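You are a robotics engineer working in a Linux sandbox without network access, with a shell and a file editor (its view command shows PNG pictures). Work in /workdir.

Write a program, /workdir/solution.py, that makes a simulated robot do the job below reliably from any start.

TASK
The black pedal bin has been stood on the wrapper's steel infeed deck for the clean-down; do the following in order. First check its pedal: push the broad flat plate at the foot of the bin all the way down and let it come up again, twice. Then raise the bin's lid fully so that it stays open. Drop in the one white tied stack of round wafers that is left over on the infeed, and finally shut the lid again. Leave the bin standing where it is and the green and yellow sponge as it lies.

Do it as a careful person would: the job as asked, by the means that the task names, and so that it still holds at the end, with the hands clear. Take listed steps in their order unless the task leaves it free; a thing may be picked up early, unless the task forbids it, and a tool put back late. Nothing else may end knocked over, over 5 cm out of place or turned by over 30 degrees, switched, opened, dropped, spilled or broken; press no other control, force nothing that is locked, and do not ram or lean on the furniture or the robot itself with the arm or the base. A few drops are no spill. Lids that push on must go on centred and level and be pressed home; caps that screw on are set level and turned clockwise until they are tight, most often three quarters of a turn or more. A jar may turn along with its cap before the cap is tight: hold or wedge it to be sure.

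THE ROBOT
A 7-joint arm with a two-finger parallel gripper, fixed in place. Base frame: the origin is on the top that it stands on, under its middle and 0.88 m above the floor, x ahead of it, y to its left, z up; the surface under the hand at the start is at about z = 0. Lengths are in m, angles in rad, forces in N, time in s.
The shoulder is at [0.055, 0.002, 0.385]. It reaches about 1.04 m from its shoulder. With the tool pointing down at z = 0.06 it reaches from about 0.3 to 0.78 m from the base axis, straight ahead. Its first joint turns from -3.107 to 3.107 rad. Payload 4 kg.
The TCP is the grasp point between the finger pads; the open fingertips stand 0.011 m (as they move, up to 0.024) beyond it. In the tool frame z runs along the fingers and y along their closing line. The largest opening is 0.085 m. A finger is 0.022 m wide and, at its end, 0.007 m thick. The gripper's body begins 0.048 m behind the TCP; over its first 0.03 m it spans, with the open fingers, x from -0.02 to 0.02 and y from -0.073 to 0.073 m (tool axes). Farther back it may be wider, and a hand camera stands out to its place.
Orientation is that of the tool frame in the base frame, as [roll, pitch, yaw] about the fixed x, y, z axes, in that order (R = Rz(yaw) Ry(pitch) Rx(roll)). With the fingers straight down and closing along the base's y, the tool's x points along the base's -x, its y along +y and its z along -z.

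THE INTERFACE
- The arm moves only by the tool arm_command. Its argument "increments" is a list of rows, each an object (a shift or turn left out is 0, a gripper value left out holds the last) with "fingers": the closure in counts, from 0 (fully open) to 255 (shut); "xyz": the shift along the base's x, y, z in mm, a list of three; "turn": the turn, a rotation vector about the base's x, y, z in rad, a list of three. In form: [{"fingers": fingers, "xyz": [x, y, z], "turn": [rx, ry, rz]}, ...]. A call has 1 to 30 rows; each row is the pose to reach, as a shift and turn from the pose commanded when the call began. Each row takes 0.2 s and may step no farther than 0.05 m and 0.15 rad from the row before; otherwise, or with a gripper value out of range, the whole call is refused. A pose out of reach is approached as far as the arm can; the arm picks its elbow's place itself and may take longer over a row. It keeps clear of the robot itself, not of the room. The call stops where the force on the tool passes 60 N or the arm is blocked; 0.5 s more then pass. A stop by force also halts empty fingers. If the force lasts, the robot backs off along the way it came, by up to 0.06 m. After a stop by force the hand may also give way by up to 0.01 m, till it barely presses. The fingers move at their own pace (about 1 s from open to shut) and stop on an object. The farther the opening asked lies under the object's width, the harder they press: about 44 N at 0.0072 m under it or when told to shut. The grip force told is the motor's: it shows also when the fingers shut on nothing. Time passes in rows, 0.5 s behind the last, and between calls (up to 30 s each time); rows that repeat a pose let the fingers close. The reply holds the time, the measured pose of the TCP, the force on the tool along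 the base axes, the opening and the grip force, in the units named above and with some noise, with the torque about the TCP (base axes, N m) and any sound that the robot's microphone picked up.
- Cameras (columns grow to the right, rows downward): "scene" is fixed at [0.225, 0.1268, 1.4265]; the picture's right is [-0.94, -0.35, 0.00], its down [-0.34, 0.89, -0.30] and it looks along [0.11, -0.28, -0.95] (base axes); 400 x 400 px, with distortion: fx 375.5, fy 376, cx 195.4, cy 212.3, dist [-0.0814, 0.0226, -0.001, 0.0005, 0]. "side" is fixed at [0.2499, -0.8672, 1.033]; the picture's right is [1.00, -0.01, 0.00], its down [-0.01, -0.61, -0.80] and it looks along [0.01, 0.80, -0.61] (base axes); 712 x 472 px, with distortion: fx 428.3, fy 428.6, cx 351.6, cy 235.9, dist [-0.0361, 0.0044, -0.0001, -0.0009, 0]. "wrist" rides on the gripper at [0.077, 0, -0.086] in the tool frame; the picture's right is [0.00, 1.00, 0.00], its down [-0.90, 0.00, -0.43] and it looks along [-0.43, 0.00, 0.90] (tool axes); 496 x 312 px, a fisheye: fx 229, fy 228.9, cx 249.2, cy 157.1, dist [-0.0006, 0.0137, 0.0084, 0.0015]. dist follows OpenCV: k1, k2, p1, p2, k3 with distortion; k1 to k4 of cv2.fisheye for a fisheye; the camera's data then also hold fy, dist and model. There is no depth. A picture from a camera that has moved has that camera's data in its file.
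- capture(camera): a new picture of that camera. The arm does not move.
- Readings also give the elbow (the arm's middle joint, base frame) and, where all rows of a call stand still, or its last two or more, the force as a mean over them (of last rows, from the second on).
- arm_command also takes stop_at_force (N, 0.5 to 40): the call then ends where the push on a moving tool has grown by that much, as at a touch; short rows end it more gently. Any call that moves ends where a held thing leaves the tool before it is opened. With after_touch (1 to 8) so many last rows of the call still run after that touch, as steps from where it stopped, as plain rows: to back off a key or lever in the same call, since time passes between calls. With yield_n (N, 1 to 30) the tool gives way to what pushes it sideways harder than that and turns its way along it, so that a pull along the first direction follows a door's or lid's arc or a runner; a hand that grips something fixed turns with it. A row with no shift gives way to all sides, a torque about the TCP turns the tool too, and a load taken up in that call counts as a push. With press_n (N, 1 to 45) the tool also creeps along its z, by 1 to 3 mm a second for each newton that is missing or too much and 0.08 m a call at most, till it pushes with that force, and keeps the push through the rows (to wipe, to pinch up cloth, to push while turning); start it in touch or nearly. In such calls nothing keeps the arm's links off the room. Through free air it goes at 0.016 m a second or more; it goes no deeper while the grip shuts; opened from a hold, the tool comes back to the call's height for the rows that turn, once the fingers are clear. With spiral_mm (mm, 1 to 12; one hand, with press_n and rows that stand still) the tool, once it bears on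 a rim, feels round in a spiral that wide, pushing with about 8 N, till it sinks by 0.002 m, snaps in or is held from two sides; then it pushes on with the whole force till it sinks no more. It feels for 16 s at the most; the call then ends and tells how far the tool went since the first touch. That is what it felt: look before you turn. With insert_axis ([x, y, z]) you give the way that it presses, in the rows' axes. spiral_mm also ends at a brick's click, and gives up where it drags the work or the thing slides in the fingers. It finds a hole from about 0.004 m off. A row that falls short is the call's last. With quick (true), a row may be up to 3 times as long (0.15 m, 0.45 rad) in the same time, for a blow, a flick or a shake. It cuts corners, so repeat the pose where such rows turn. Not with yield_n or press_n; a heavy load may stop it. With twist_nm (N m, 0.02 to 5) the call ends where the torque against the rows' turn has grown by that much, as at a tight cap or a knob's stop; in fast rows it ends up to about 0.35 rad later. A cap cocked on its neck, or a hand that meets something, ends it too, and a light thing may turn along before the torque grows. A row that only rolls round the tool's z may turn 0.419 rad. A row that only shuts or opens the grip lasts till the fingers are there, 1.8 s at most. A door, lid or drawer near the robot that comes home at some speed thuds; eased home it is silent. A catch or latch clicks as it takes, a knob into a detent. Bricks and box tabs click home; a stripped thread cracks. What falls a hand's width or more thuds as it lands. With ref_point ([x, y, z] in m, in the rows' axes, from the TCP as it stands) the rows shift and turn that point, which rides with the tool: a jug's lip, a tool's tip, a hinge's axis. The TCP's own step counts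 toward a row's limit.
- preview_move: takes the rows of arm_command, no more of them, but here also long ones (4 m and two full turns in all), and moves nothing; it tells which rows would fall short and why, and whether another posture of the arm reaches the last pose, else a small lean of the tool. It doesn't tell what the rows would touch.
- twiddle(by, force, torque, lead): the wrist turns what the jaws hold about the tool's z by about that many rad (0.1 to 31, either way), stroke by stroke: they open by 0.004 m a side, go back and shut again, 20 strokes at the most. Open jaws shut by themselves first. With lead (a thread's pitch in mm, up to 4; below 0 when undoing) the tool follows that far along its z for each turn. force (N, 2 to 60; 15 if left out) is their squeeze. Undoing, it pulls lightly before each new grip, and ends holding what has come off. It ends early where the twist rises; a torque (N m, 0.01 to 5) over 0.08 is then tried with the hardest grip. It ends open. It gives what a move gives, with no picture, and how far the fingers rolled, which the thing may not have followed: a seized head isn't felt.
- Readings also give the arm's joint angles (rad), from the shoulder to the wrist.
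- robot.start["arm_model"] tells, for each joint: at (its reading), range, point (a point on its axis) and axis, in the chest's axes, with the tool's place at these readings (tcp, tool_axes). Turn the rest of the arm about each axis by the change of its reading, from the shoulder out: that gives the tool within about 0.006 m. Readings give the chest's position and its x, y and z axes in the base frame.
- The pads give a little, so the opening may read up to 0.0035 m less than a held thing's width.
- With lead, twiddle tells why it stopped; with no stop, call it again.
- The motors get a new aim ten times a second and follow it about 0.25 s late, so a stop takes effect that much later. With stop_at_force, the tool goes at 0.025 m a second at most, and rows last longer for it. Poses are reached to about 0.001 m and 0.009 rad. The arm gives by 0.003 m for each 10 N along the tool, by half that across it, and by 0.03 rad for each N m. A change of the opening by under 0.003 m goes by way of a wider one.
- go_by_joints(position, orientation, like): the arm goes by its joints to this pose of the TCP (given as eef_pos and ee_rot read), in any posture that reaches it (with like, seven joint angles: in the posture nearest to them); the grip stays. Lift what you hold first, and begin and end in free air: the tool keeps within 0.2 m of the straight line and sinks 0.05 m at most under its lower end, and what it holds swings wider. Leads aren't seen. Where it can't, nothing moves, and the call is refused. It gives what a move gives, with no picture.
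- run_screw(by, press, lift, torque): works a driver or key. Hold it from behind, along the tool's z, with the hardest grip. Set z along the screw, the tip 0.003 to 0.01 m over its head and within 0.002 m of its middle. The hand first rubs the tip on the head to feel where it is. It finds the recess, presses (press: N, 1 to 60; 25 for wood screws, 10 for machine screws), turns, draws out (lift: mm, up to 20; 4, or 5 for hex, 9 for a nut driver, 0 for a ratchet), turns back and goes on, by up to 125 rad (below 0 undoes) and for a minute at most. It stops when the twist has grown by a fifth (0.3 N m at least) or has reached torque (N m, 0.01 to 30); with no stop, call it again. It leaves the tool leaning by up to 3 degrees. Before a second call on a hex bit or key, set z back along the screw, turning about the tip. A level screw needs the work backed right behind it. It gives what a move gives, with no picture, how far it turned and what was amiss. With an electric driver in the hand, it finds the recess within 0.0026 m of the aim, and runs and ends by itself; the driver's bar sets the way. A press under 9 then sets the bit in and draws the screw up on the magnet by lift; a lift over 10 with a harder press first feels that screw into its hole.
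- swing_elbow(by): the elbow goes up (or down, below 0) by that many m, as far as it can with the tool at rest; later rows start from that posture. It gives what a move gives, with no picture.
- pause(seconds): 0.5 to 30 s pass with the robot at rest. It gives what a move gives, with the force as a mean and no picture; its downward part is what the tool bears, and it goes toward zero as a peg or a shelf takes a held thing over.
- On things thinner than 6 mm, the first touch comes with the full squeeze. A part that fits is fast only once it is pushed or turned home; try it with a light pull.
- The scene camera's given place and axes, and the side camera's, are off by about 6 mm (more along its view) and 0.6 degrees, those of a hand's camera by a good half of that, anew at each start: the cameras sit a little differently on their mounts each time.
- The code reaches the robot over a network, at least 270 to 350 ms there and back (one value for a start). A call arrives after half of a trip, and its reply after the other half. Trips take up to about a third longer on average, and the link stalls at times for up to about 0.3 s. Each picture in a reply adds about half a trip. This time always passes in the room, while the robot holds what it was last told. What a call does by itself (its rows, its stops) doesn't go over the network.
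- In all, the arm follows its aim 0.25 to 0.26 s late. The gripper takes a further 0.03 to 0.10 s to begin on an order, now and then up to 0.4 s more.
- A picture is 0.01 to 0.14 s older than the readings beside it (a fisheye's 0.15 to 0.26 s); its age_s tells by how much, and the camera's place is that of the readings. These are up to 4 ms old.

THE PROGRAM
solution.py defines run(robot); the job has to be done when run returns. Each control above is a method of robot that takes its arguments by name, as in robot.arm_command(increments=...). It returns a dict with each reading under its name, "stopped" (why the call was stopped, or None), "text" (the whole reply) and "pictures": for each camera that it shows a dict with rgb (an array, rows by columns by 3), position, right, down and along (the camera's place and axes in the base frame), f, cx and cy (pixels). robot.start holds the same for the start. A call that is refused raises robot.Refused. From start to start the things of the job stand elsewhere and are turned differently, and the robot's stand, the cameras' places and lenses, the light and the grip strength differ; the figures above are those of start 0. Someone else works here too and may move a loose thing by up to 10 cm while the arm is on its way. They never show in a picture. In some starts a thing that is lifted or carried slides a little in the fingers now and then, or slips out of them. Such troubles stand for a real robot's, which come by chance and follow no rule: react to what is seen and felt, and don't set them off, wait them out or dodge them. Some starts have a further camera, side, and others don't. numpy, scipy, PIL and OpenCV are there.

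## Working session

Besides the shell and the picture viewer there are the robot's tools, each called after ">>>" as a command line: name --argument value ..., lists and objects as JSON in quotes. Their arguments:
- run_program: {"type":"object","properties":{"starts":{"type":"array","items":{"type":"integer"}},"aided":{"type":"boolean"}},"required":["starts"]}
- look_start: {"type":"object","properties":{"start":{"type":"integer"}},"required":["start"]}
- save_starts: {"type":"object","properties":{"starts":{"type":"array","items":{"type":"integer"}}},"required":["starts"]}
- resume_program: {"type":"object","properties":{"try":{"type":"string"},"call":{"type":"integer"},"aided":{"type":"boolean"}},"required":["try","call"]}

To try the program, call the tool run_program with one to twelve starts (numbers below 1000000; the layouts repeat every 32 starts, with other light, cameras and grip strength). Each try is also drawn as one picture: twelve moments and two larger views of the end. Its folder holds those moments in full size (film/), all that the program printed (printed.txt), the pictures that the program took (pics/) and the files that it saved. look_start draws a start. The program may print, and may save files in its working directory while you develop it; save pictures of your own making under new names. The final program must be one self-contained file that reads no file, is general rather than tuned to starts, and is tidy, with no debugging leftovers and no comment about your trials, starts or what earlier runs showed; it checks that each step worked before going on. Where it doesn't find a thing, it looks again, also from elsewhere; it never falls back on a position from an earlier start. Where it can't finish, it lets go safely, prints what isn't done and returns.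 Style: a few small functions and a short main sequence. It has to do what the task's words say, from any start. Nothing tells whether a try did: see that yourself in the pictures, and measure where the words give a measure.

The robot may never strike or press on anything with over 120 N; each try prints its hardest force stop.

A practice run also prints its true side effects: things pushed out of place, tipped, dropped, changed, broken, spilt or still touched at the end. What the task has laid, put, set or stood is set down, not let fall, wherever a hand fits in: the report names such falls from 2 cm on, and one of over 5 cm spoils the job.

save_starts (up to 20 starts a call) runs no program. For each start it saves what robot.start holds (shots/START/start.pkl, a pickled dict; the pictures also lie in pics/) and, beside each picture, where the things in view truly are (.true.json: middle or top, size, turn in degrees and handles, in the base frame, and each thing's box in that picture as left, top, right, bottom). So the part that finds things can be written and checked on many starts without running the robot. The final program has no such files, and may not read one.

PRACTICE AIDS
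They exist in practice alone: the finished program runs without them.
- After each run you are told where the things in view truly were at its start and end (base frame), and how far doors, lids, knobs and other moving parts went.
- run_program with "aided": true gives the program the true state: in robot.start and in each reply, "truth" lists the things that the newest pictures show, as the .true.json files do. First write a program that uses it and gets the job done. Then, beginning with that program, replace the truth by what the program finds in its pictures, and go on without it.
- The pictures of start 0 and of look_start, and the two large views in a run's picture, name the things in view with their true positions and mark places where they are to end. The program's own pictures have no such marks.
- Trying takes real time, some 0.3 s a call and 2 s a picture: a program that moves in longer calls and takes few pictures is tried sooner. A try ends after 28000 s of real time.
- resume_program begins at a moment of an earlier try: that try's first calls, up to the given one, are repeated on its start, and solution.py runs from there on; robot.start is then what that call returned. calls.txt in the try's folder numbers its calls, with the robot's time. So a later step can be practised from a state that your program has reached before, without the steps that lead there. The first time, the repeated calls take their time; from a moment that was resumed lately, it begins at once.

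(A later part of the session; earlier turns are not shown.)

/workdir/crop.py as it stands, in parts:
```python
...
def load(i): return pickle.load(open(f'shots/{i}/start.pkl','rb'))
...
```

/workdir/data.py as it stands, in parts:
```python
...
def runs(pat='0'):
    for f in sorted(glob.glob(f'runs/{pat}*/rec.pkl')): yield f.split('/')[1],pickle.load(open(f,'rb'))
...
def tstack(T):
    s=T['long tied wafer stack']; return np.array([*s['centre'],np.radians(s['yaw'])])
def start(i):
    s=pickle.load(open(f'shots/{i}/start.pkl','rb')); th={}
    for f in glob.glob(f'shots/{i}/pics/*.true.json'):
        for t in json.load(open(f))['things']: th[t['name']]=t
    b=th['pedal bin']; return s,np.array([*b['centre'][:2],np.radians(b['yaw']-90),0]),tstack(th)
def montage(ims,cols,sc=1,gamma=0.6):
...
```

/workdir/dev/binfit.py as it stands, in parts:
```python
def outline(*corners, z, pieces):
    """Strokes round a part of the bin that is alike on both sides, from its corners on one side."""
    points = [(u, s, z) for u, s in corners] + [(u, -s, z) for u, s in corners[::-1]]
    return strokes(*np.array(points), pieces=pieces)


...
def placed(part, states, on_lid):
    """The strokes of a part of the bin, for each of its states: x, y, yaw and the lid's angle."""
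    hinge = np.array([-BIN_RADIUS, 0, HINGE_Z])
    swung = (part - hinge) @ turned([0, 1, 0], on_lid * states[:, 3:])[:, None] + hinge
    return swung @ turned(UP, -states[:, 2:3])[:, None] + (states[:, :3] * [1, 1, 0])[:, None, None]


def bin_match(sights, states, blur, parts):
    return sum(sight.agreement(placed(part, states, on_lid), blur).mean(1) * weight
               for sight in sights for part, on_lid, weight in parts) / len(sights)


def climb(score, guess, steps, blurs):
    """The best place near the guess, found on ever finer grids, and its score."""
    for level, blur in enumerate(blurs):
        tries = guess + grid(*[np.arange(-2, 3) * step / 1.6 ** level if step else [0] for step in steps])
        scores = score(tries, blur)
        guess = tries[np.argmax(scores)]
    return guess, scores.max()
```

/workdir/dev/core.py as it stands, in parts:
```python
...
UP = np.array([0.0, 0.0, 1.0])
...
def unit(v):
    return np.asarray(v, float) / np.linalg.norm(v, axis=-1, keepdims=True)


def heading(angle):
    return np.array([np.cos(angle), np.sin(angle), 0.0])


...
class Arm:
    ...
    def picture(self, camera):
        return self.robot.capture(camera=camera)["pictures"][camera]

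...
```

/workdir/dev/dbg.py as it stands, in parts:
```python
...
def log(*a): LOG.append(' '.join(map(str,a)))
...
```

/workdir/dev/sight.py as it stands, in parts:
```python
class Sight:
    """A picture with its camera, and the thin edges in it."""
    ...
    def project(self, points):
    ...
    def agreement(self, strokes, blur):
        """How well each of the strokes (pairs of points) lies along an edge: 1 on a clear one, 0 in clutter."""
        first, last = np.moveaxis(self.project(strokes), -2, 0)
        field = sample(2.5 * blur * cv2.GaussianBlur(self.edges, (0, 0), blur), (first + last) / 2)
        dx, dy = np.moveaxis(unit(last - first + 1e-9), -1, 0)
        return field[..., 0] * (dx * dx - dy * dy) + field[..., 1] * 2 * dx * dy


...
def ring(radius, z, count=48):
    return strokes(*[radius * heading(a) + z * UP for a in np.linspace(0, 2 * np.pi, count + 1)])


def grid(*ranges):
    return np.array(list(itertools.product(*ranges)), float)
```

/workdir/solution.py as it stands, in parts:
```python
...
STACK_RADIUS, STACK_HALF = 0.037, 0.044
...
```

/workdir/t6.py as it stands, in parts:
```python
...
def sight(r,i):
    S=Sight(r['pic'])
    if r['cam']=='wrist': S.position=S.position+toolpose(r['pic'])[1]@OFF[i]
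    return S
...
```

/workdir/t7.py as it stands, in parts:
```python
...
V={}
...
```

```bash
cd /workdir && cat > t9.py <<'EOF'
from t7 import *
wrap=lambda a:(a+np.pi)%(2*np.pi)-np.pi
TAB=outline((0.124,0.038),(0.142,0.035),(0.144,0.028),(0.144,0.01),z=0.354,pieces=3)
PEDAL=outline((0.135,0.047),(0.167,0.047),(0.175,0.038),(0.175,0.012),z=0.044,pieces=2)
RIM=ring(0.1245,0.356)
YAWS=np.radians(np.arange(0,360,3))
def seen(S,b,pts):
    # is the straight line to the camera clear of the bin's body
    ray=pts[...,None,:]+np.linspace(0.02,1,40)[:,None]*(S.position-pts[...,None,:])*np.minimum(1,0.36/(S.position[2]-pts[...,None,2:]))
    return (np.linalg.norm(ray[...,:2]-b[:2],axis=-1)>0.122).all(-1)
def evid(S,g,blur):
    g,v=climb(lambda x,b:bin_match([S],x,b,[(RIM,1,1)]),g,[0.012,0.012,0,0],[3,2,1.5,1,1,1] if S.camera['model']!='fisheye' else [5,3,2,1.5,1,1,1])
    Y=g*[1,1,0,0]+grid([0],[0],YAWS,[0]); P=placed(PEDAL,Y,0)
    return bin_match([S],Y,blur,[(TAB,1,1)]),(S.agreement(P,blur+.3)*seen(S,g,P.mean(-2))).mean(1),S.agreement(P,blur+.3).mean(1),v
fr={}
for n,S,t in V['front']: fr.setdefault(n,S)
for n,S,t in V['top']:
    s,_,_=start(int(n.split('start')[1])); d=np.abs(wrap(YAWS-t[2])); o=[]
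    top=evid(S,t,1.3); sc=evid(Sight(s['pictures']['scene']),t,1.2); f=evid(fr[n],t,1.3)
    sd=evid(Sight(s['pictures']['side']),t,1.2) if 'side' in s['pictures'] else None
    for e in top[0],sc[0],sc[1],top[0]+sc[0]+sc[1],top[0]+sc[0]+sc[2],(sd[0]+sd[1]) if sd else 0*d,f[0]+f[2],top[0]+sc[0]+sc[2]+f[0]+f[2]:
        o.append('%4.0f/%3.0f'%(100*e[d<0.12].max(),100*e[d>0.35].max()))
    print('%-12s'%n,*o,'rim %.2f %.2f'%(top[3],sc[3]))
EOF
time python3 t9.py
```

```text
007_start0     80/ 20   59/ 18   33/ 39  171/ 45  168/ 51  152/ 38  101/ 40  268/ 73 rim 0.76 0.77
007_start18    40/ 27   64/ 15   41/ 30  145/ 42  145/ 42  115/ 29   92/ 40  237/ 56 rim 0.77 0.77
007_start3     50/ 38   75/ 13   51/ 19  175/ 42  175/ 42  146/ 29   95/ 39  270/ 49 rim 0.73 0.63
008_start0     80/ 19   59/ 18   33/ 39  171/ 45  168/ 51  152/ 38   97/ 38  264/ 79 rim 0.78 0.77
008_start1     82/ 32   60/ 51   55/ 10  196/ 87  196/ 87  122/ 31   96/ 29  292/106 rim 0.82 0.89
008_start10    24/ 48   64/ 27   58/ 18  146/ 52  141/ 51  165/ 68  108/ 26  249/ 66 rim 0.85 0.86
008_start11    46/ 24   67/ 64    2/ 40  108/ 84  108/ 84  120/ 28   97/ 29  206/ 93 rim 0.78 0.87
008_start12    33/ 44   65/ 22    0/ 32   99/ 67  103/ 67  156/ 58  105/ 50  208/ 92 rim 0.77 0.88
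008_start14    76/ 20   69/ 16   43/ 27  182/ 42  177/ 42   87/ 25   77/ 27  254/ 67 rim 0.72 0.78
008_start2     72/ 18   51/ 29   72/ 34  195/ 61  195/ 61  112/ 48   98/ 26  293/ 71 rim 0.79 0.77
008_start5     33/ 37   48/ 47   58/ 34  139/ 67  139/ 56  134/ 43   72/ 40  211/ 83 rim 0.75 0.87
008_start6     73/ 74   32/ 27   91/ 25  196/ 75  196/ 85  102/ 27   94/ 24  290/ 91 rim 0.76 0.88
008_start7     39/ 28   34/ 51   80/ 19  152/ 51  152/ 51  153/ 47   83/ 40  230/ 86 rim 0.76 0.89
008_start8     59/ 44   48/ 63   57/ 42  155/ 97  149/ 88  138/ 31   95/ 33  245/ 99 rim 0.71 0.80
008_start9     59/ 21   55/ 33   82/ 26  175/ 52  175/ 52  109/ 30  122/ 80  294/133 rim 0.72 0.85
010_start21    16/ 21   71/ 20   83/ 26  169/ 35  169/ 35  121/ 31   84/ 55  243/ 90 rim 0.72 0.82
010_start22    51/ 34   76/ 49   54/ 20  180/ 74  179/ 80  175/ 33  108/ 39  287/119 rim 0.72 0.91
010_start25    49/ 30   25/ 46   98/ 30  149/ 72  149/ 72  160/ 56  101/ 30  224/103 rim 0.80 0.81
010_start26    62/ 41   82/ 51   11/ 14  145/ 64  166/ 64  127/ 20  112/ 47  264/ 61 rim 0.61 0.59
010_start27    76/ 26   59/ 21   58/ 32  184/ 70  184/ 70  148/ 27   69/ 20  253/ 63 rim 0.71 0.91
010_start28    84/ 33   57/ 30   78/ 31  219/ 75  219/ 75  119/ 36  112/ 33  332/ 75 rim 0.77 0.71
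010_start29    64/ 23   38/ 48   89/ 53  192/ 73  192/ 73  109/ 40   80/ 40  272/105 rim 0.77 0.63
010_start30    45/ 27   59/ 43   77/ 44  176/ 89  176/ 89  101/ 35  126/ 33  302/ 89 rim 0.50 0.56
010_start31    79/ 20   62/ 56   80/ 39  220/ 71  213/ 71  161/ 37   76/ 28  289/ 95 rim 0.76 0.92
real	0m5.136s
user	0m4.973s
sys	0m0.733s
```

```bash
cd /workdir && cat > t10.py <<'EOF'
from t6 import *
import sys
ims=[]
for n,R in runs():
    i=int(n.split('start')[1])
    for r in R:
        if r['cam']=='wrist' and r['tag'] in sys.argv[1].split(','):
            S=sight(r,i); t=tstack(r['truth']); u,v=S.project(t[:3]).astype(int); h=int(sys.argv[2])
            im=cv2.copyMakeBorder(r['pic']['rgb'],300,300,300,300,0)[300+v-h:300+v+h,300+u-h:300+u+h]
            if im.size: ims.append((im,n[4:])); break
montage(ims,6,sc=130/h,gamma=0.8)
EOF
python3 t10.py find_stack,stack1 70; cp pics/c.png pics/c1.png; python3 t10.py inside,stack_in_bin 50
```

```text
(no output)
```

View /workdir/pics/c1.png

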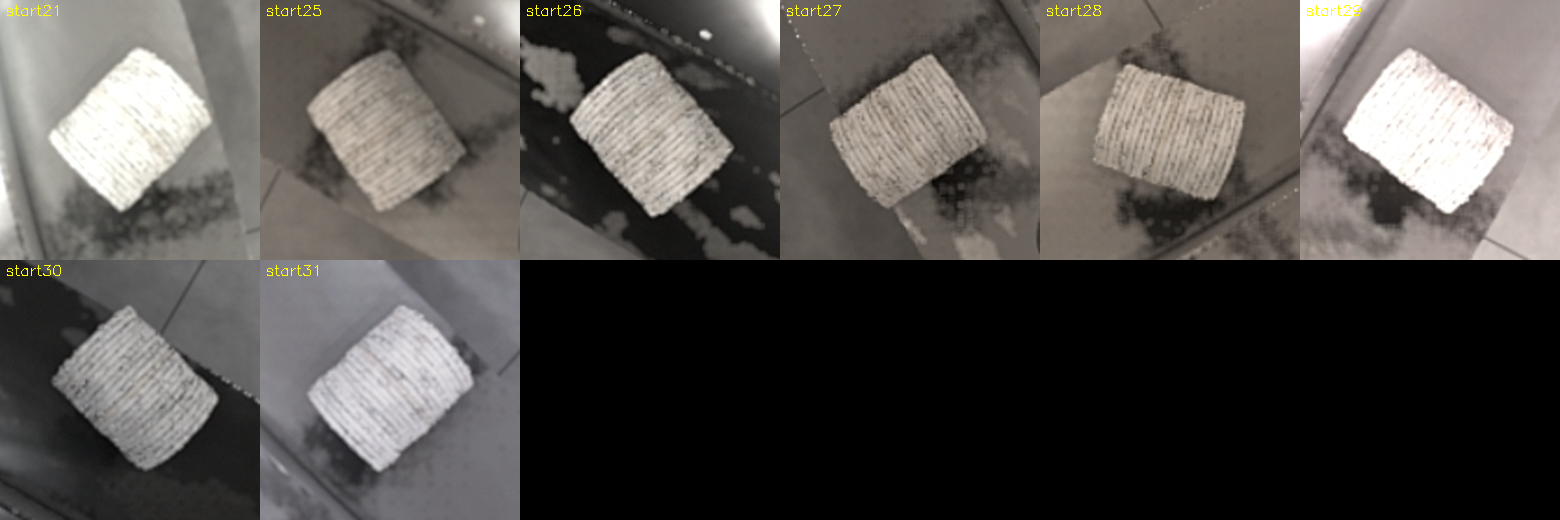

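View /workdir/pics/c.png

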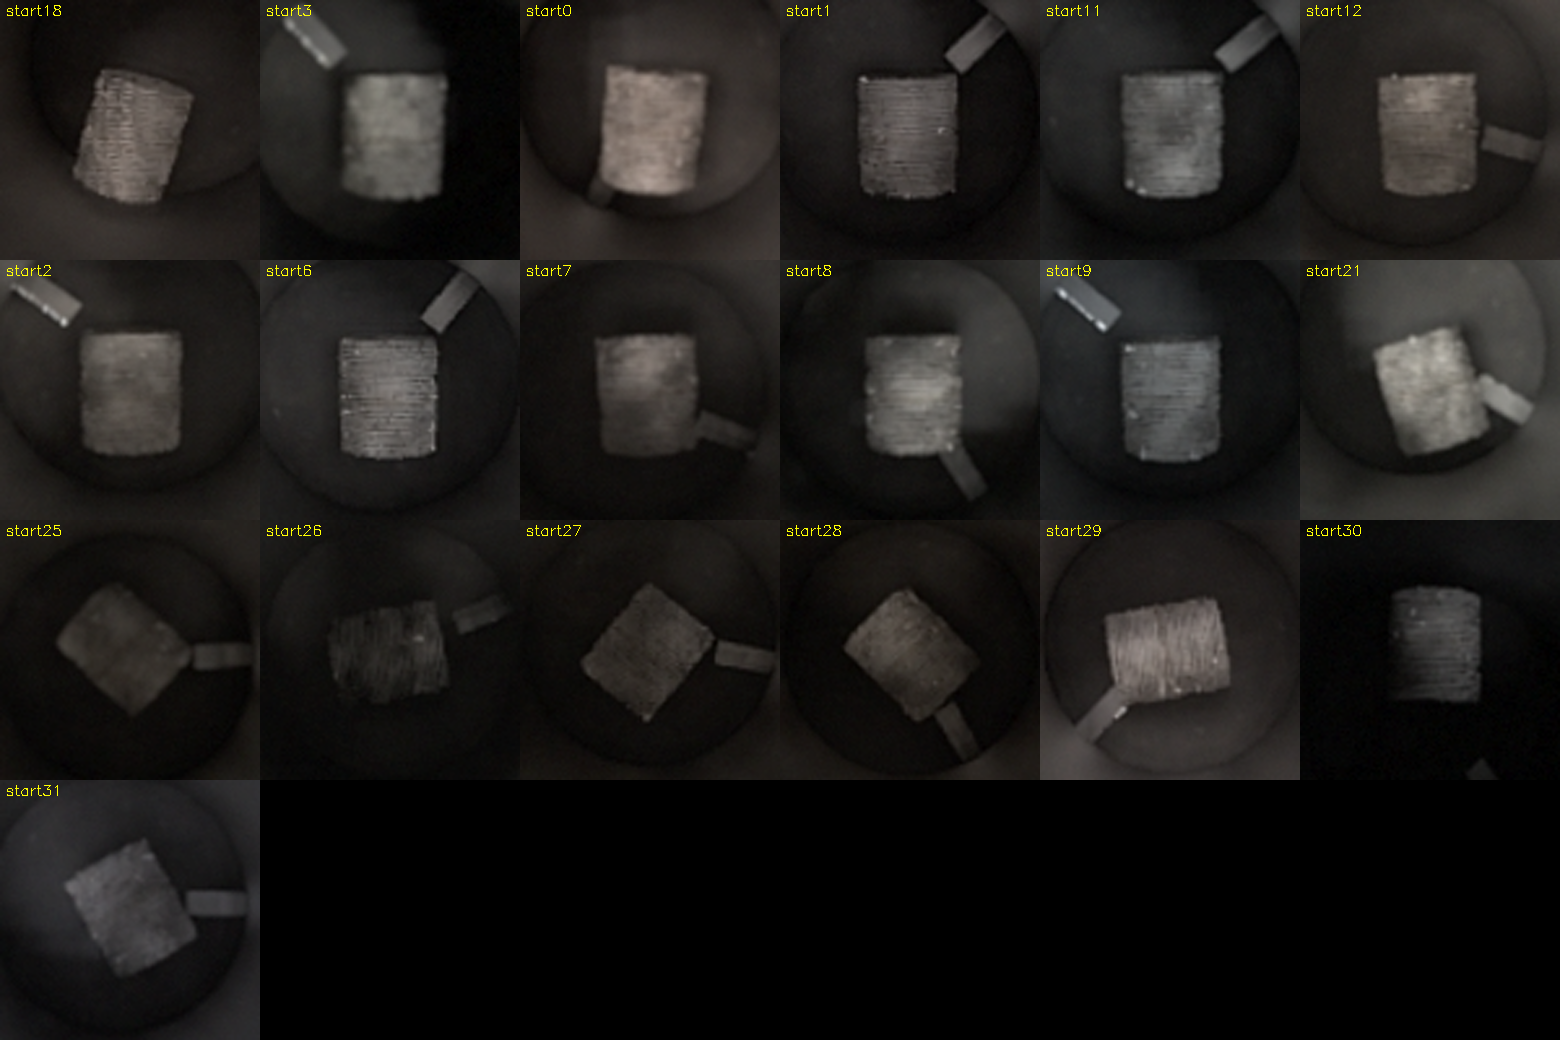

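```bash
cd /workdir && cat > t11.py <<'EOF'
from t6 import *
ims=[];ims2=[]
for i in range(32):
    s,b,t=start(i)
    S=Sight(s['pictures']['scene']); u,v=S.project(t[:3]).astype(int); h=40
    ims.append((cv2.copyMakeBorder(S.camera['rgb'],300,300,300,300,0)[300+v-h:300+v+h,300+u-h:300+u+h],str(i)))
    d=t[:2]-b[:2]; print(i,'bin r %.2f az %4.0f'%(np.hypot(*b[:2]),np.degrees(np.arctan2(b[1],b[0]))),'stack r %.2f az %4.0f'%(np.hypot(*t[:2]),np.degrees(np.arctan2(t[1],t[0]))),'d %.2f'%np.hypot(*d),'side' in s['pictures'],end=' | ' if i%2==0 else '\n')
    if i in (0,3,5,9,13,17,22,29):
        im=S.camera['rgb'].copy(); cv2.circle(im,(u,v),20,(255,0,0),1); ims2.append((im,str(i)))
montage(ims,8,sc=2.4,gamma=1); import shutil; shutil.copy('pics/c.png','pics/c1.png')
montage(ims2,4,sc=1.1,gamma=0.9)
EOF
python3 t11.py
```

```text
0 bin r 0.40 az  -36 stack r 0.71 az   15 d 0.56 True | 1 bin r 0.62 az   14 stack r 0.69 az   60 d 0.52 True
2 bin r 0.54 az    7 stack r 0.88 az  -35 d 0.60 True | 3 bin r 0.58 az   57 stack r 0.81 az   13 d 0.57 True
4 bin r 0.57 az  -30 stack r 0.70 az   14 d 0.49 True | 5 bin r 0.62 az   47 stack r 0.82 az   12 d 0.47 True
6 bin r 0.55 az   -1 stack r 0.69 az   51 d 0.55 True | 7 bin r 0.72 az    8 stack r 0.70 az   57 d 0.59 True
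8 bin r 0.72 az    5 stack r 0.78 az   42 d 0.48 True | 9 bin r 0.53 az  -32 stack r 0.80 az  -77 d 0.56 True
10 bin r 0.65 az    0 stack r 0.76 az   49 d 0.59 True | 11 bin r 0.55 az    4 stack r 0.72 az   56 d 0.58 True
12 bin r 0.72 az    4 stack r 0.74 az   52 d 0.59 True | 13 bin r 0.53 az    8 stack r 0.72 az   58 d 0.56 True
14 bin r 0.60 az  -33 stack r 0.83 az  -79 d 0.60 True | 15 bin r 0.56 az   14 stack r 0.65 az   70 d 0.57 True
16 bin r 0.65 az   42 stack r 0.90 az   11 d 0.48 True | 17 bin r 0.67 az    7 stack r 0.67 az   54 d 0.54 True
18 bin r 0.52 az   41 stack r 0.91 az    8 d 0.55 True | 19 bin r 0.57 az   17 stack r 0.63 az   64 d 0.48 True
20 bin r 0.51 az  -32 stack r 0.70 az    7 d 0.44 True | 21 bin r 0.56 az   39 stack r 0.88 az   10 d 0.47 True
22 bin r 0.68 az  -36 stack r 0.72 az   12 d 0.58 True | 23 bin r 0.60 az  -38 stack r 0.82 az  -79 d 0.54 True
24 bin r 0.60 az    7 stack r 0.74 az   50 d 0.50 True | 25 bin r 0.54 az    6 stack r 0.64 az   59 d 0.54 True
26 bin r 0.60 az   10 stack r 0.66 az   62 d 0.54 True | 27 bin r 0.57 az   17 stack r 0.70 az   64 d 0.52 True
28 bin r 0.62 az   13 stack r 0.72 az   56 d 0.49 True | 29 bin r 0.49 az    5 stack r 0.79 az  -38 d 0.55 True
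30 bin r 0.67 az    5 stack r 0.80 az   46 d 0.53 True | 31 bin r 0.50 az  -38 stack r 0.73 az   11 d 0.55 True
```

View /workdir/pics/c1.png

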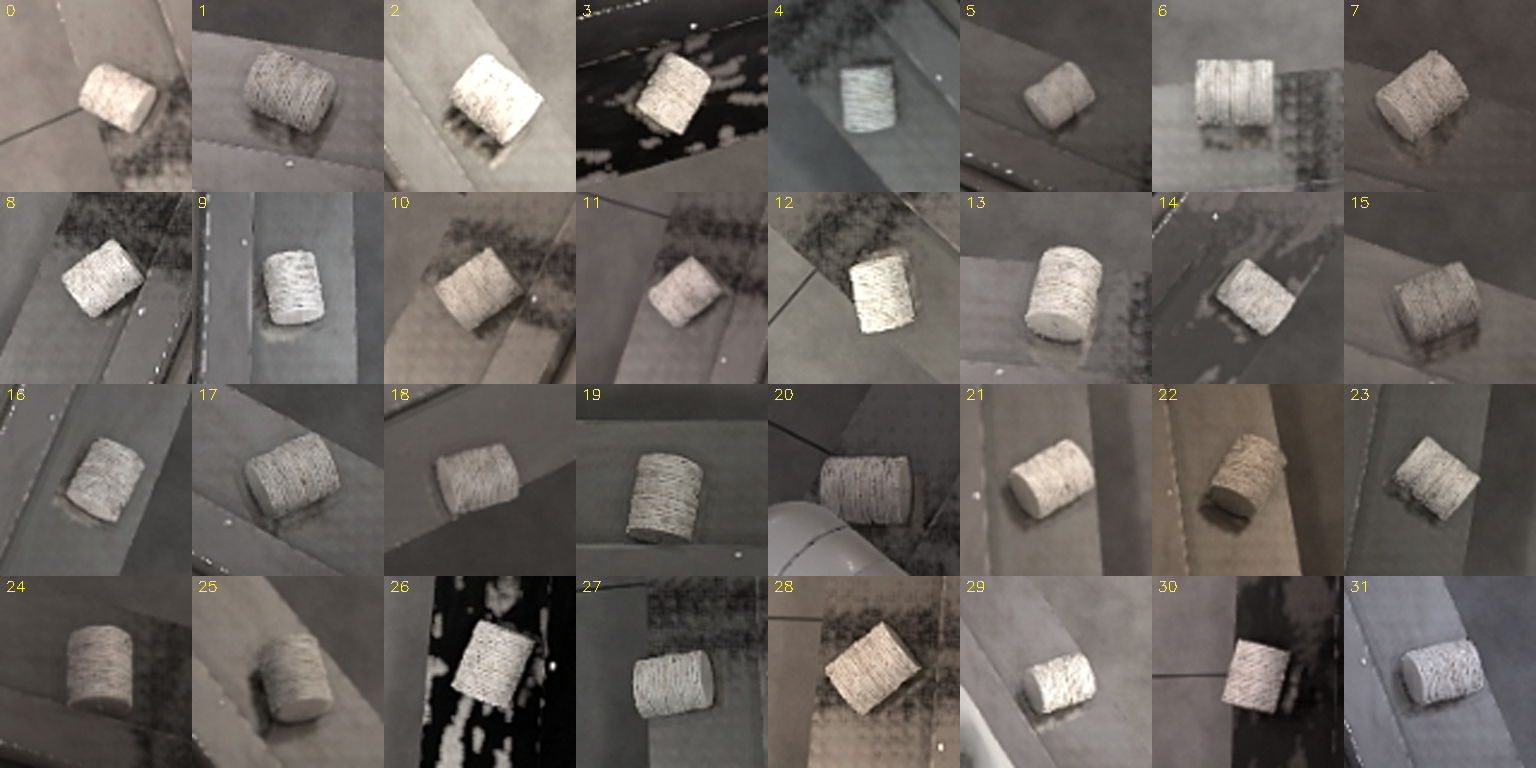

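View /workdir/pics/c.png

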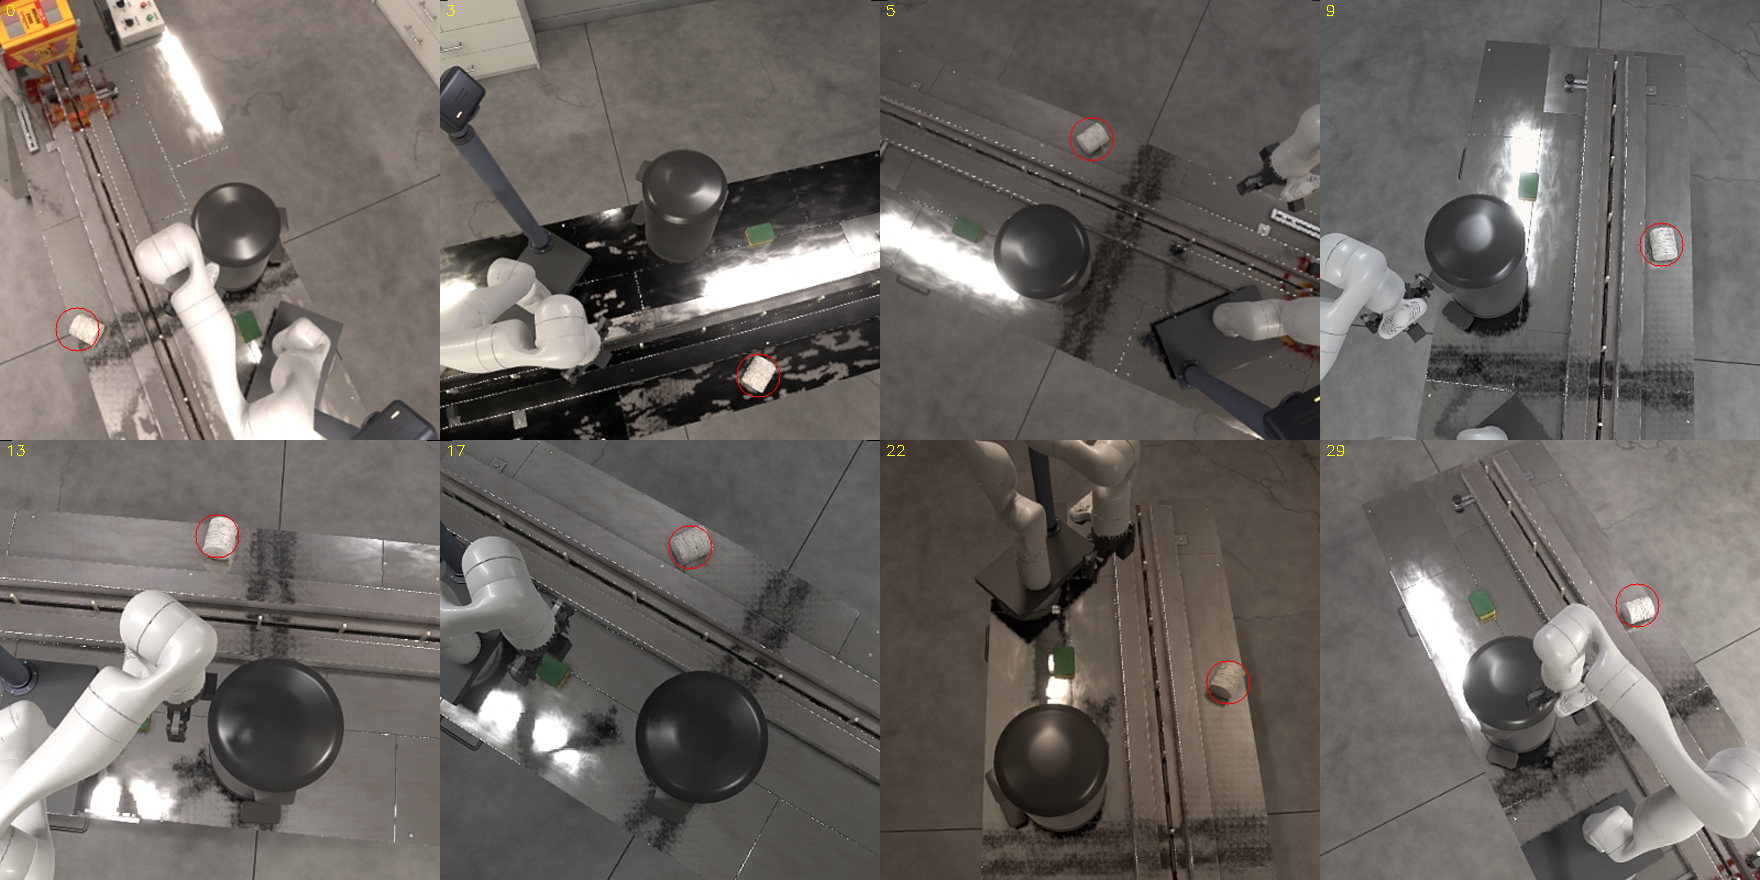

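```bash
cd /workdir && cat > dev/sight.py <<'EOF'


class Sight:
    """A picture with its camera, and the thin edges in it."""

    def __init__(self, picture, shift=np.zeros(3)):
        self.camera = picture
        self.axes = np.array([picture[axis] for axis in ("right", "down", "along")])
        self.position = picture["position"] + shift @ self.axes
        smooth = cv2.GaussianBlur(np.sqrt(picture["rgb"].mean(2).astype(np.float32)), (0, 0), 0.8)
        dx, dy = cv2.Sobel(smooth, -1, 1, 0), cv2.Sobel(smooth, -1, 0, 1)
        slope = np.hypot(dx, dy) + 1e-6
        ridges = cv2.Canny((1000 * dx).astype(np.int16), (1000 * dy).astype(np.int16), 1, 1, L2gradient=True) > 0
        self.strength = ridges * slope ** 2 / (slope ** 2 + (3 * np.median(slope)) ** 2)
        self.direction = np.arctan2(-dx, dy)

    def project(self, points):
        camera, k = self.camera, self.camera["dist"]
        x, y, z = np.moveaxis((points - self.position) @ self.axes.T, -1, 0)
        if camera["model"] == "fisheye":
            off = np.hypot(x, y) + 1e-9
            angle = np.arctan2(off, z)
            scale = angle * np.polyval([*k[::-1], 1], angle ** 2) / off
        else:
            z = np.maximum(z, 1e-6)
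            scale = np.polyval([k[1], k[0], 1], ((x * x + y * y) / z ** 2).clip(max=1.5)) / z
        return np.stack([camera["cx"] + camera["f"] * scale * x, camera["cy"] + camera["fy"] * scale * y], -1)

    def agreement(self, strokes, blur, sided=False):
        """How well sets of strokes (pairs of points) lie along edges: 1 on clear ones, 0 in clutter.

        If sided, the brighter side has to be on the strokes' right.
        """
        first, last = np.moveaxis(self.project(strokes), -2, 0).astype(np.float32)
        turns = 1 if sided else 2
        edges = np.dstack([self.strength * wave(turns * self.direction) for wave in (np.cos, np.sin)])
        field = cv2.remap(2.5 * blur * cv2.GaussianBlur(edges, (0, 0), blur), (first + last) / 2, None, cv2.INTER_LINEAR)
        angle = turns * np.arctan2(*np.moveaxis(last - first, -1, 0)[::-1])
        return (field[..., 0] * np.cos(angle) + field[..., 1] * np.sin(angle)).mean(1)


def line(*corners, pieces=1):
    """A line through the corners, cut into short strokes."""
    points = np.concatenate([np.linspace(a, b, pieces, endpoint=False) for a, b in zip(corners, corners[1:])] + [corners[-1:]])
    return np.stack([points[:-1], points[1:]], 1)


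def ring(radius, z):
    return line(*[radius * heading(angle) + z * UP for angle in np.linspace(0, 2 * np.pi, 41)])


def mirrored(*lines):
    strokes = np.concatenate(lines)
    return np.concatenate([strokes, strokes * [1, -1, 1]])


def grid(*ranges):
    return np.stack(np.meshgrid(*ranges), -1).reshape(-1, len(ranges)).astype(float)


def climb(match, guess, steps, blurs):
    """The best state near the guess, found on ever finer grids, and its score."""
    for level, blur in enumerate(blurs):
        tries = guess + grid(*[np.arange(-2, 3) * step / 1.6 ** level if step else [0] for step in steps])
        scores = match(tries, blur)
        guess = tries[np.argmax(scores)]
    return guess, scores.max()


def peaks(match, states, blur, count):
    """So many of the best states, at places well apart."""
    scores = np.concatenate([match(part, blur) for part in np.array_split(states, 1 + len(states) // 5000)])
    for _ in range(count):
        best = states[np.argmax(scores)]
        scores[np.linalg.norm(states[:, :2] - best[:2], axis=1) < 0.05] = -np.inf
        yield best
EOF
cat > dev/stackfit.py <<'EOF'


def stack_axes(states):
    yaw, pitch = states[..., 3], states[..., 4]
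    return np.stack([np.cos(yaw) * np.cos(pitch), np.sin(yaw) * np.cos(pitch), np.sin(pitch)], -1)


def stack_match(sight, states, blur, ribs=0.0):
    """How well the stack, bright on its ground, fits the picture in each state: x, y, z, and its axis' yaw and pitch."""
    axis, eye = stack_axes(states), sight.position - states[:, :3]
    beyond = (eye * axis).sum(1, keepdims=True)
    near = eye - beyond * axis
    grazing = np.arccos((STACK_RADIUS / np.linalg.norm(near, axis=1, keepdims=True)).clip(max=1))
    frame = np.stack([STACK_HALF * axis, STACK_RADIUS * unit(near), STACK_RADIUS * np.cross(axis, unit(near))], 1)

    def surface(along, around):
        return states[:, None, :3] + np.stack(np.broadcast_arrays(along, np.cos(around), np.sin(around)), -1) @ frame

    share, halves = np.linspace(0, 1, 7), []
    for end in (1, -1):
        arc = 2 * grazing - 2 * np.pi * (end * beyond > STACK_HALF)
        halves += [surface(end, end * (share * arc - grazing)), surface(end * (1 - 2 * share), end * grazing)]
    strokes = np.concatenate([np.stack([part[:, 1:], part[:, :-1]], 2) for part in halves], 1)
    score = sight.agreement(strokes, blur, sided=True)
    if ribs:
        along, around = grid(np.linspace(-0.7, 0.7, 5), np.linspace(-0.6, 0.6, 3)).T
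        score += ribs * sight.agreement(np.stack([surface(along, around + d) for d in (0, 0.05)], 2), 2)
    return score
EOF
cat > lib.py <<'EOF'
from data import *
import sys
np.set_printoptions(suppress=True,linewidth=200,precision=2)
for f in 'core paths sight stackfit'.split(): exec(open(f'dev/{f}.py').read())
OFF=pickle.load(open('off.pkl','rb')); CAM=np.array([[0,1,0],[-0.903,0,-0.430],[-0.430,0,0.903]])
def sight(r,n): return Sight(r['pic'],CAM@OFF[int(n.split('start')[1])]) if r['cam']=='wrist' else Sight(r['pic'])
wrap=lambda a,p=2*np.pi:(a+p/2)%p-p/2
EOF
cat > t12.py <<'EOF'
from lib import *
import time
for i in range(32):
    s,b,t=start(i); o=[]
    G=grid(*2*[np.arange(-1.05,1.05,0.012)],[0.037],np.radians([0,45,90,135]),[0])
    G=G[(np.hypot(*G[:,:2].T)<1.05)&(np.hypot(*(G[:,:2]-b[:2]).T)<0.9)]
    for cam in 'scene','side':
        t0=time.time(); S=Sight(s['pictures'][cam]); m=lambda x,bl:stack_match(S,x,bl)
        C=[climb(m,g,[0.005,0.005,0,0.3,0],[2,1.5,1,1]) for g in peaks(m,G,2,6)]
        ok=[np.hypot(*(c[:2]-t[:2]))<0.05 for c,v in C]
        k=ok.index(True) if any(ok) else None
        o.append('%s rank %s true %.2f false %.2f err %3.0f yaw %3.0f'%(cam,k,C[k][1] if k is not None else 0,max(v for (c,v),q in zip(C,ok) if not q),1000*np.hypot(*(C[k or 0][0][:2]-t[:2])),np.degrees(wrap(C[k or 0][0][3]-t[3],np.pi))))
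    print(i,*o,'%.1fs'%(time.time()-t0))
EOF
time python3 t12.py
```

```text
0 scene rank None true 0.00 false 0.65 err 559 yaw -44 side rank None true 0.00 false 0.57 err  60 yaw -34 0.9s
1 scene rank 0 true 0.49 false 0.58 err  36 yaw  15 side rank None true 0.00 false 0.61 err  80 yaw  15 0.7s
2 scene rank None true 0.00 false 0.61 err 535 yaw -16 side rank None true 0.00 false 0.75 err 577 yaw -16 0.8s
3 scene rank None true 0.00 false 0.53 err 961 yaw -44 side rank None true 0.00 false 0.78 err 824 yaw -41 0.7s
4 scene rank None true 0.00 false 0.69 err 518 yaw -53 side rank None true 0.00 false 0.77 err 520 yaw  37 0.6s
5 scene rank None true 0.00 false 0.60 err 532 yaw -62 side rank None true 0.00 false 0.62 err 556 yaw -62 0.7s
6 scene rank None true 0.00 false 0.55 err 712 yaw  11 side rank None true 0.00 false 0.52 err 329 yaw   7 0.7s
7 scene rank None true 0.00 false 0.56 err 769 yaw -59 side rank None true 0.00 false 0.54 err 633 yaw -59 0.7s
8 scene rank None true 0.00 false 0.60 err 566 yaw  31 side rank None true 0.00 false 0.63 err 481 yaw  31 0.6s
9 scene rank None true 0.00 false 0.61 err 691 yaw -54 side rank None true 0.00 false 0.73 err 494 yaw  -9 0.8s
10 scene rank None true 0.00 false 0.53 err 180 yaw  29 side rank 5 true 0.52 false 0.63 err  22 yaw  29 0.6s
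11 scene rank None true 0.00 false 0.65 err 618 yaw  -1 side rank None true 0.00 false 0.67 err 731 yaw -57 0.7s
12 scene rank None true 0.00 false 0.65 err  73 yaw  36 side rank None true 0.00 false 0.60 err 541 yaw  53 0.6s
13 scene rank None true 0.00 false 0.48 err 718 yaw -79 side rank None true 0.00 false 0.53 err 705 yaw  60 0.7s
14 scene rank None true 0.00 false 0.72 err 1142 yaw  36 side rank None true 0.00 false 0.67 err 468 yaw -90 0.6s
15 scene rank None true 0.00 false 0.48 err 501 yaw  45 side rank None true 0.00 false 0.66 err 401 yaw -41 0.7s
16 scene rank None true 0.00 false 0.60 err 958 yaw -39 side rank None true 0.00 false 0.55 err 707 yaw   6 0.6s
17 scene rank None true 0.00 false 0.55 err 538 yaw -23 side rank None true 0.00 false 0.58 err 803 yaw -12 0.6s
18 scene rank None true 0.00 false 0.75 err 521 yaw  11 side rank None true 0.00 false 0.71 err 812 yaw -34 0.6s
19 scene rank None true 0.00 false 0.56 err 238 yaw -77 side rank None true 0.00 false 0.73 err 455 yaw -81 0.6s
20 scene rank None true 0.00 false 0.58 err 532 yaw  63 side rank None true 0.00 false 0.62 err 393 yaw  56 0.5s
21 scene rank None true 0.00 false 0.49 err 433 yaw  60 side rank None true 0.00 false 0.65 err 504 yaw  49 0.5s
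22 scene rank None true 0.00 false 0.59 err 579 yaw -21 side rank 1 true 0.63 false 0.79 err  30 yaw  31 0.5s
23 scene rank None true 0.00 false 0.52 err 359 yaw -63 side rank None true 0.00 false 0.75 err 952 yaw  72 0.5s
24 scene rank None true 0.00 false 0.58 err 141 yaw  74 side rank None true 0.00 false 0.47 err 922 yaw -78 0.7s
25 scene rank None true 0.00 false 0.58 err 653 yaw -66 side rank None true 0.00 false 0.54 err 307 yaw  24 0.7s
26 scene rank None true 0.00 false 0.51 err 382 yaw  19 side rank None true 0.00 false 0.55 err 718 yaw  19 0.7s
27 scene rank None true 0.00 false 0.62 err 1051 yaw  24 side rank None true 0.00 false 0.60 err 309 yaw  86 0.7s
28 scene rank None true 0.00 false 0.56 err 547 yaw -52 side rank None true 0.00 false 0.45 err 916 yaw  49 0.7s
29 scene rank None true 0.00 false 0.58 err 261 yaw -83 side rank None true 0.00 false 0.80 err 815 yaw   7 0.7s
30 scene rank None true 0.00 false 0.55 err 580 yaw -41 side rank None true 0.00 false 0.66 err 576 yaw  12 0.6s
31 scene rank None true 0.00 false 0.47 err 937 yaw -88 side rank None true 0.00 false 0.52 err 462 yaw -88 0.7s
real	0m40.044s
user	0m36.935s
sys	0m4.053s
```

```bash
cd /workdir && sed -i 's/np.stack(\[part\[:, 1:\], part\[:, :-1\]\], 2)/np.stack([part[:, :-1], part[:, 1:]], 2)/' dev/stackfit.py && time python3 t12.py
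```

```text
0 scene rank 0 true 0.98 false 0.62 err  28 yaw   2 side rank None true 0.00 false 0.74 err 492 yaw -40 0.7s
1 scene rank 0 true 0.69 false 0.50 err  11 yaw  -6 side rank 3 true 0.84 false 0.61 err  15 yaw   2 0.7s
2 scene rank 0 true 0.97 false 0.61 err  16 yaw   1 side rank 0 true 0.63 false 0.54 err  10 yaw   1 0.6s
3 scene rank 0 true 1.00 false 0.56 err   7 yaw   1 side rank 0 true 0.78 false 0.62 err  12 yaw   1 0.5s
4 scene rank 0 true 0.83 false 0.66 err   2 yaw  -1 side rank None true 0.00 false 0.55 err 631 yaw -53 0.5s
5 scene rank 0 true 1.01 false 0.49 err   8 yaw   0 side rank None true 0.00 false 0.53 err 327 yaw -62 0.5s
6 scene rank 0 true 0.74 false 0.60 err  18 yaw   1 side rank 0 true 0.89 false 0.67 err   8 yaw   1 0.6s
7 scene rank 0 true 0.99 false 0.55 err  25 yaw   1 side rank None true 0.00 false 0.75 err 348 yaw -59 0.6s
8 scene rank 0 true 1.01 false 0.56 err  18 yaw   1 side rank 0 true 0.71 false 0.57 err   3 yaw  -1 0.7s
9 scene rank 0 true 0.87 false 0.50 err   8 yaw   2 side rank None true 0.00 false 0.56 err 266 yaw -26 0.7s
10 scene rank 0 true 1.02 false 0.61 err   5 yaw   1 side rank None true 0.00 false 0.58 err 288 yaw  29 0.6s
11 scene rank 0 true 1.06 false 0.62 err  16 yaw  -2 side rank 0 true 0.76 false 0.52 err  10 yaw   1 0.8s
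12 scene rank 0 true 0.87 false 0.60 err  22 yaw   2 side rank 0 true 0.87 false 0.65 err  10 yaw  -0 0.7s
13 scene rank 0 true 0.83 false 0.47 err   9 yaw  -0 side rank 0 true 0.98 false 0.60 err   7 yaw   2 0.7s
14 scene rank 0 true 1.09 false 0.48 err  13 yaw   0 side rank 0 true 0.98 false 0.59 err  10 yaw   0 0.7s
15 scene rank 0 true 0.65 false 0.50 err  15 yaw   0 side rank None true 0.00 false 0.73 err 334 yaw -45 0.7s
16 scene rank 0 true 0.97 false 0.54 err  11 yaw  -2 side rank 0 true 0.71 false 0.58 err   6 yaw  -5 0.5s
17 scene rank 0 true 0.88 false 0.61 err   9 yaw  -2 side rank 0 true 0.90 false 0.52 err   6 yaw  -2 0.6s
18 scene rank 0 true 0.91 false 0.58 err   8 yaw   2 side rank 2 true 0.74 false 0.67 err   7 yaw  -2 0.6s
19 scene rank 4 true 0.66 false 0.51 err  25 yaw  -2 side rank None true 0.00 false 0.64 err 382 yaw -81 0.6s
20 scene rank None true 0.00 false 0.60 err 610 yaw -27 side rank None true 0.00 false 0.68 err 394 yaw  57 0.6s
21 scene rank 0 true 0.93 false 0.55 err   9 yaw   2 side rank None true 0.00 false 0.59 err 766 yaw -30 0.5s
22 scene rank 3 true 0.48 false 0.67 err  12 yaw  35 side rank None true 0.00 false 0.58 err 282 yaw  37 0.5s
23 scene rank 0 true 1.01 false 0.42 err  10 yaw  -1 side rank 0 true 0.94 false 0.70 err   9 yaw  -1 0.5s
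24 scene rank 1 true 0.46 false 0.49 err  16 yaw -89 side rank None true 0.00 false 0.55 err 997 yaw  74 0.5s
25 scene rank None true 0.00 false 0.60 err 690 yaw  27 side rank None true 0.00 false 0.69 err 305 yaw  24 0.5s
26 scene rank 5 true 0.69 false 0.53 err  20 yaw  -2 side rank 1 true 0.87 false 0.80 err   8 yaw   2 0.6s
27 scene rank 0 true 0.86 false 0.56 err  13 yaw  -1 side rank 2 true 0.80 false 0.59 err  11 yaw   3 0.6s
28 scene rank 0 true 1.04 false 0.56 err  10 yaw  -0 side rank 0 true 0.63 false 0.60 err  10 yaw   4 0.6s
29 scene rank 0 true 0.74 false 0.62 err  14 yaw  -4 side rank 4 true 0.70 false 0.56 err  10 yaw  -4 0.6s
30 scene rank 0 true 0.82 false 0.46 err   8 yaw   2 side rank 2 true 0.99 false 0.67 err   9 yaw   2 0.5s
31 scene rank 1 true 0.81 false 0.62 err   3 yaw  -2 side rank 0 true 0.76 false 0.66 err  12 yaw  -2 0.7s
real	0m35.834s
user	0m32.884s
sys	0m4.136s
```

```bash
cd /workdir && cat > t13.py <<'EOF'
from lib import *
import time
from scipy.ndimage import maximum_filter
def outline(sight,states):
    axis, eye = stack_axes(states), sight.position - states[:, :3]
    beyond = (eye * axis).sum(1, keepdims=True)
    near = eye - beyond * axis
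    grazing = np.arccos((STACK_RADIUS / np.linalg.norm(near, axis=1, keepdims=True)).clip(max=1))
    frame = np.stack([STACK_HALF * axis, STACK_RADIUS * unit(near), STACK_RADIUS * np.cross(axis, unit(near))], 1)
    def surface(along, around):
        return np.stack(np.broadcast_arrays(along, np.cos(around), np.sin(around)), -1) @ frame
    share, halves = np.linspace(0, 1, 4,endpoint=False), []
    for end in (1, -1):
        arc = 2 * grazing - 2 * np.pi * (end * beyond > STACK_HALF)
        halves += [surface(end, end * (share * arc - grazing)), surface(end * (1 - 2 * share), end * grazing)]
    return np.concatenate(halves,1)
def samp(im,px): return cv2.remap(im,px.astype(np.float32),None,cv2.INTER_LINEAR,borderMode=cv2.BORDER_REPLICATE)
def feats(S,G):
    L=np.log(S.camera['rgb'].min(2).astype(np.float32)+8); Lb=cv2.GaussianBlur(L,(0,0),1.5)
    T=cv2.GaussianBlur(np.abs(L-cv2.medianBlur(L,3)),(0,0),1.5); T=np.log(T+1.0*np.median(T))
    out=[]
    for g in np.array_split(G,1+len(G)//5000):
        o=outline(S,g); c=S.project(g[:,None,:3]); p=S.project(g[:,None,:3]+o)-c
        i,e=samp(Lb,c+0.6*p),samp(Lb,c+1.35*p); ti,te=samp(T,c+0.6*p),samp(T,c+1.35*p)
        d=np.tanh((np.minimum(i,np.median(i,1,keepdims=True))-e)/0.2)
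        inside=((c[:,0]>5)&(c[:,0]<np.array(L.shape[::-1])-5)).all(1)
        out.append(np.c_[d.mean(1),np.sort(d,1)[:,:8].mean(1),i.std(1),np.tanh((ti-te)/0.4).mean(1),np.median(ti,1)-np.median(T)]*inside[:,None])
    return np.concatenate(out)
X=np.arange(-1.05,1.05,0.014)
def area(b):
    G=grid(X,X,[0.037],np.radians([0,45,90,135]),[0])
    return G[(np.hypot(*G[:,:2].T)<1.05)&(np.hypot(*(G[:,:2]-b[:2]).T)<0.9)]
if __name__=='__main__':
  D={}
  for i in range(32):
    s,b,t=start(i); G=area(b)
    for cam in 'scene','side':
        S=Sight(s['pictures'][cam]); F=feats(S,G); E=np.concatenate([stack_match(S,g,2.5) for g in np.array_split(G,10)])
        D[i,cam]=(np.c_[F,E].astype(np.float32),np.hypot(*(G[:,:2]-t[:2]).T).astype(np.float32))
  pickle.dump(D,open('feat.pkl','wb'))
EOF
time python3 t13.py; cat > t14.py <<'EOF'
import pickle,numpy as np
D=pickle.load(open('feat.pkl','rb'))
for w in ([1,0,0,0,0,0],[0,1,0,0,0,0],[0,1,-1,0,0,0],[0,0,0,1,0,0],[0,0,0,0,0,1],[1,0,-1,0.5,0,0],[0,1,-1,0.5,0,0],[0,1,-1,1,0,0],[0,1,-1,0.5,0,0.5],[0,1,-1,0,0,1],[1,0,-1,0,0,1],[1,0,0,0,0,1],[1,0,-2,0.5,0,0.5]):
  for cam in 'scene','side':
    m=[]
    for i in range(32):
        F,d=D[i,cam]; s=F@w; m.append(s[d<0.04].max()-s[d>0.08].max())
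    m=np.array(m); print(w,cam,'wins',(m>0).sum(),'med %.2f'%np.median(m),np.sort(m)[:5].round(2),np.argsort(m)[:5],end=' | ' if cam=='scene' else '\n')
EOF
python3 t14.py
```

```text
[1, 0, 0, 0, 0, 0] scene wins 14 med -0.00 [-0.21 -0.13 -0.13 -0.13 -0.11] [25  1 15 22 20] | [1, 0, 0, 0, 0, 0] side wins 5 med -0.05 [-0.35 -0.32 -0.23 -0.19 -0.17] [20  0 10 25  4]
[0, 1, 0, 0, 0, 0] scene wins 14 med -0.00 [-0.41 -0.25 -0.25 -0.24 -0.21] [25 22  1 15 20] | [0, 1, 0, 0, 0, 0] side wins 5 med -0.09 [-0.67 -0.61 -0.45 -0.34 -0.32] [20  0 10  4 25]
[0, 1, -1, 0, 0, 0] scene wins 23 med 0.06 [-0.34 -0.2  -0.17 -0.14 -0.13] [25 22 20 15  1] | [0, 1, -1, 0, 0, 0] side wins 10 med -0.05 [-0.63 -0.61 -0.3  -0.22 -0.21] [20  0 25 10 11]
[0, 0, 0, 1, 0, 0] scene wins 2 med -0.12 [-0.56 -0.5  -0.49 -0.42 -0.4 ] [10  3 26 11  5] | [0, 0, 0, 1, 0, 0] side wins 5 med -0.05 [-0.5  -0.41 -0.33 -0.23 -0.23] [12  3 19 26 18]
[0, 0, 0, 0, 0, 1] scene wins 20 med 0.05 [-0.29 -0.22 -0.2  -0.14 -0.12] [20 25 19  4 31] | [0, 0, 0, 0, 0, 1] side wins 10 med -0.07 [-0.52 -0.36 -0.3  -0.29 -0.29] [20  0 15 25 26]
[1, 0, -1, 0.5, 0, 0] scene wins 28 med 0.34 [-0.12 -0.08 -0.06 -0.05  0.07] [26 25 28  3 11] | [1, 0, -1, 0.5, 0, 0] side wins 26 med 0.24 [-0.23 -0.19 -0.14 -0.09 -0.03] [ 0  3 26 12 11]
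[0, 1, -1, 0.5, 0, 0] scene wins 30 med 0.40 [-0.11 -0.01  0.09  0.11  0.13] [25 26 28 11  3] | [0, 1, -1, 0.5, 0, 0] side wins 25 med 0.25 [-0.39 -0.29 -0.15 -0.15 -0.05] [ 0 20  3 26 12]
[0, 1, -1, 1, 0, 0] scene wins 27 med 0.61 [-0.45 -0.34 -0.29 -0.14 -0.03] [26  3 25 28 30] | [0, 1, -1, 1, 0, 0] side wins 26 med 0.51 [-0.47 -0.41 -0.37 -0.25 -0.02] [ 0  3 26 12 11]
[0, 1, -1, 0.5, 0, 0.5] scene wins 31 med 0.56 [-0.08  0.03  0.16  0.2   0.23] [26 25 11 20  3] | [0, 1, -1, 0.5, 0, 0.5] side wins 25 med 0.32 [-0.57 -0.42 -0.4  -0.1  -0.05] [ 0 20 26  3 25]
[0, 1, -1, 0, 0, 1] scene wins 22 med 0.20 [-0.55 -0.35 -0.33 -0.2  -0.14] [25 20  6 22 31] | [0, 1, -1, 0, 0, 1] side wins 13 med -0.03 [-1.25 -0.88 -0.54 -0.46 -0.4 ] [20  0 18 25 26]
[1, 0, -1, 0, 0, 1] scene wins 24 med 0.12 [-0.45 -0.31 -0.27 -0.14 -0.11] [25  6 20 19 24] | [1, 0, -1, 0, 0, 1] side wins 12 med -0.05 [-0.94 -0.65 -0.41 -0.4  -0.4 ] [20  0 18 25 19]
[1, 0, 0, 0, 0, 1] scene wins 21 med 0.12 [-0.53 -0.37 -0.25 -0.18 -0.16] [20 25 22  6 31] | [1, 0, 0, 0, 0, 1] side wins 9 med -0.06 [-0.9  -0.59 -0.36 -0.32 -0.3 ] [20  0 18  9 15]
[1, 0, -2, 0.5, 0, 0.5] scene wins 32 med 0.47 [0.02 0.03 0.1  0.13 0.18] [26 11 20 28 10] | [1, 0, -2, 0.5, 0, 0.5] side wins 24 med 0.25 [-0.37 -0.36 -0.25 -0.17 -0.11] [26  0  3 20 19]
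real	0m39.865s
user	0m35.905s
sys	0m2.815s
```

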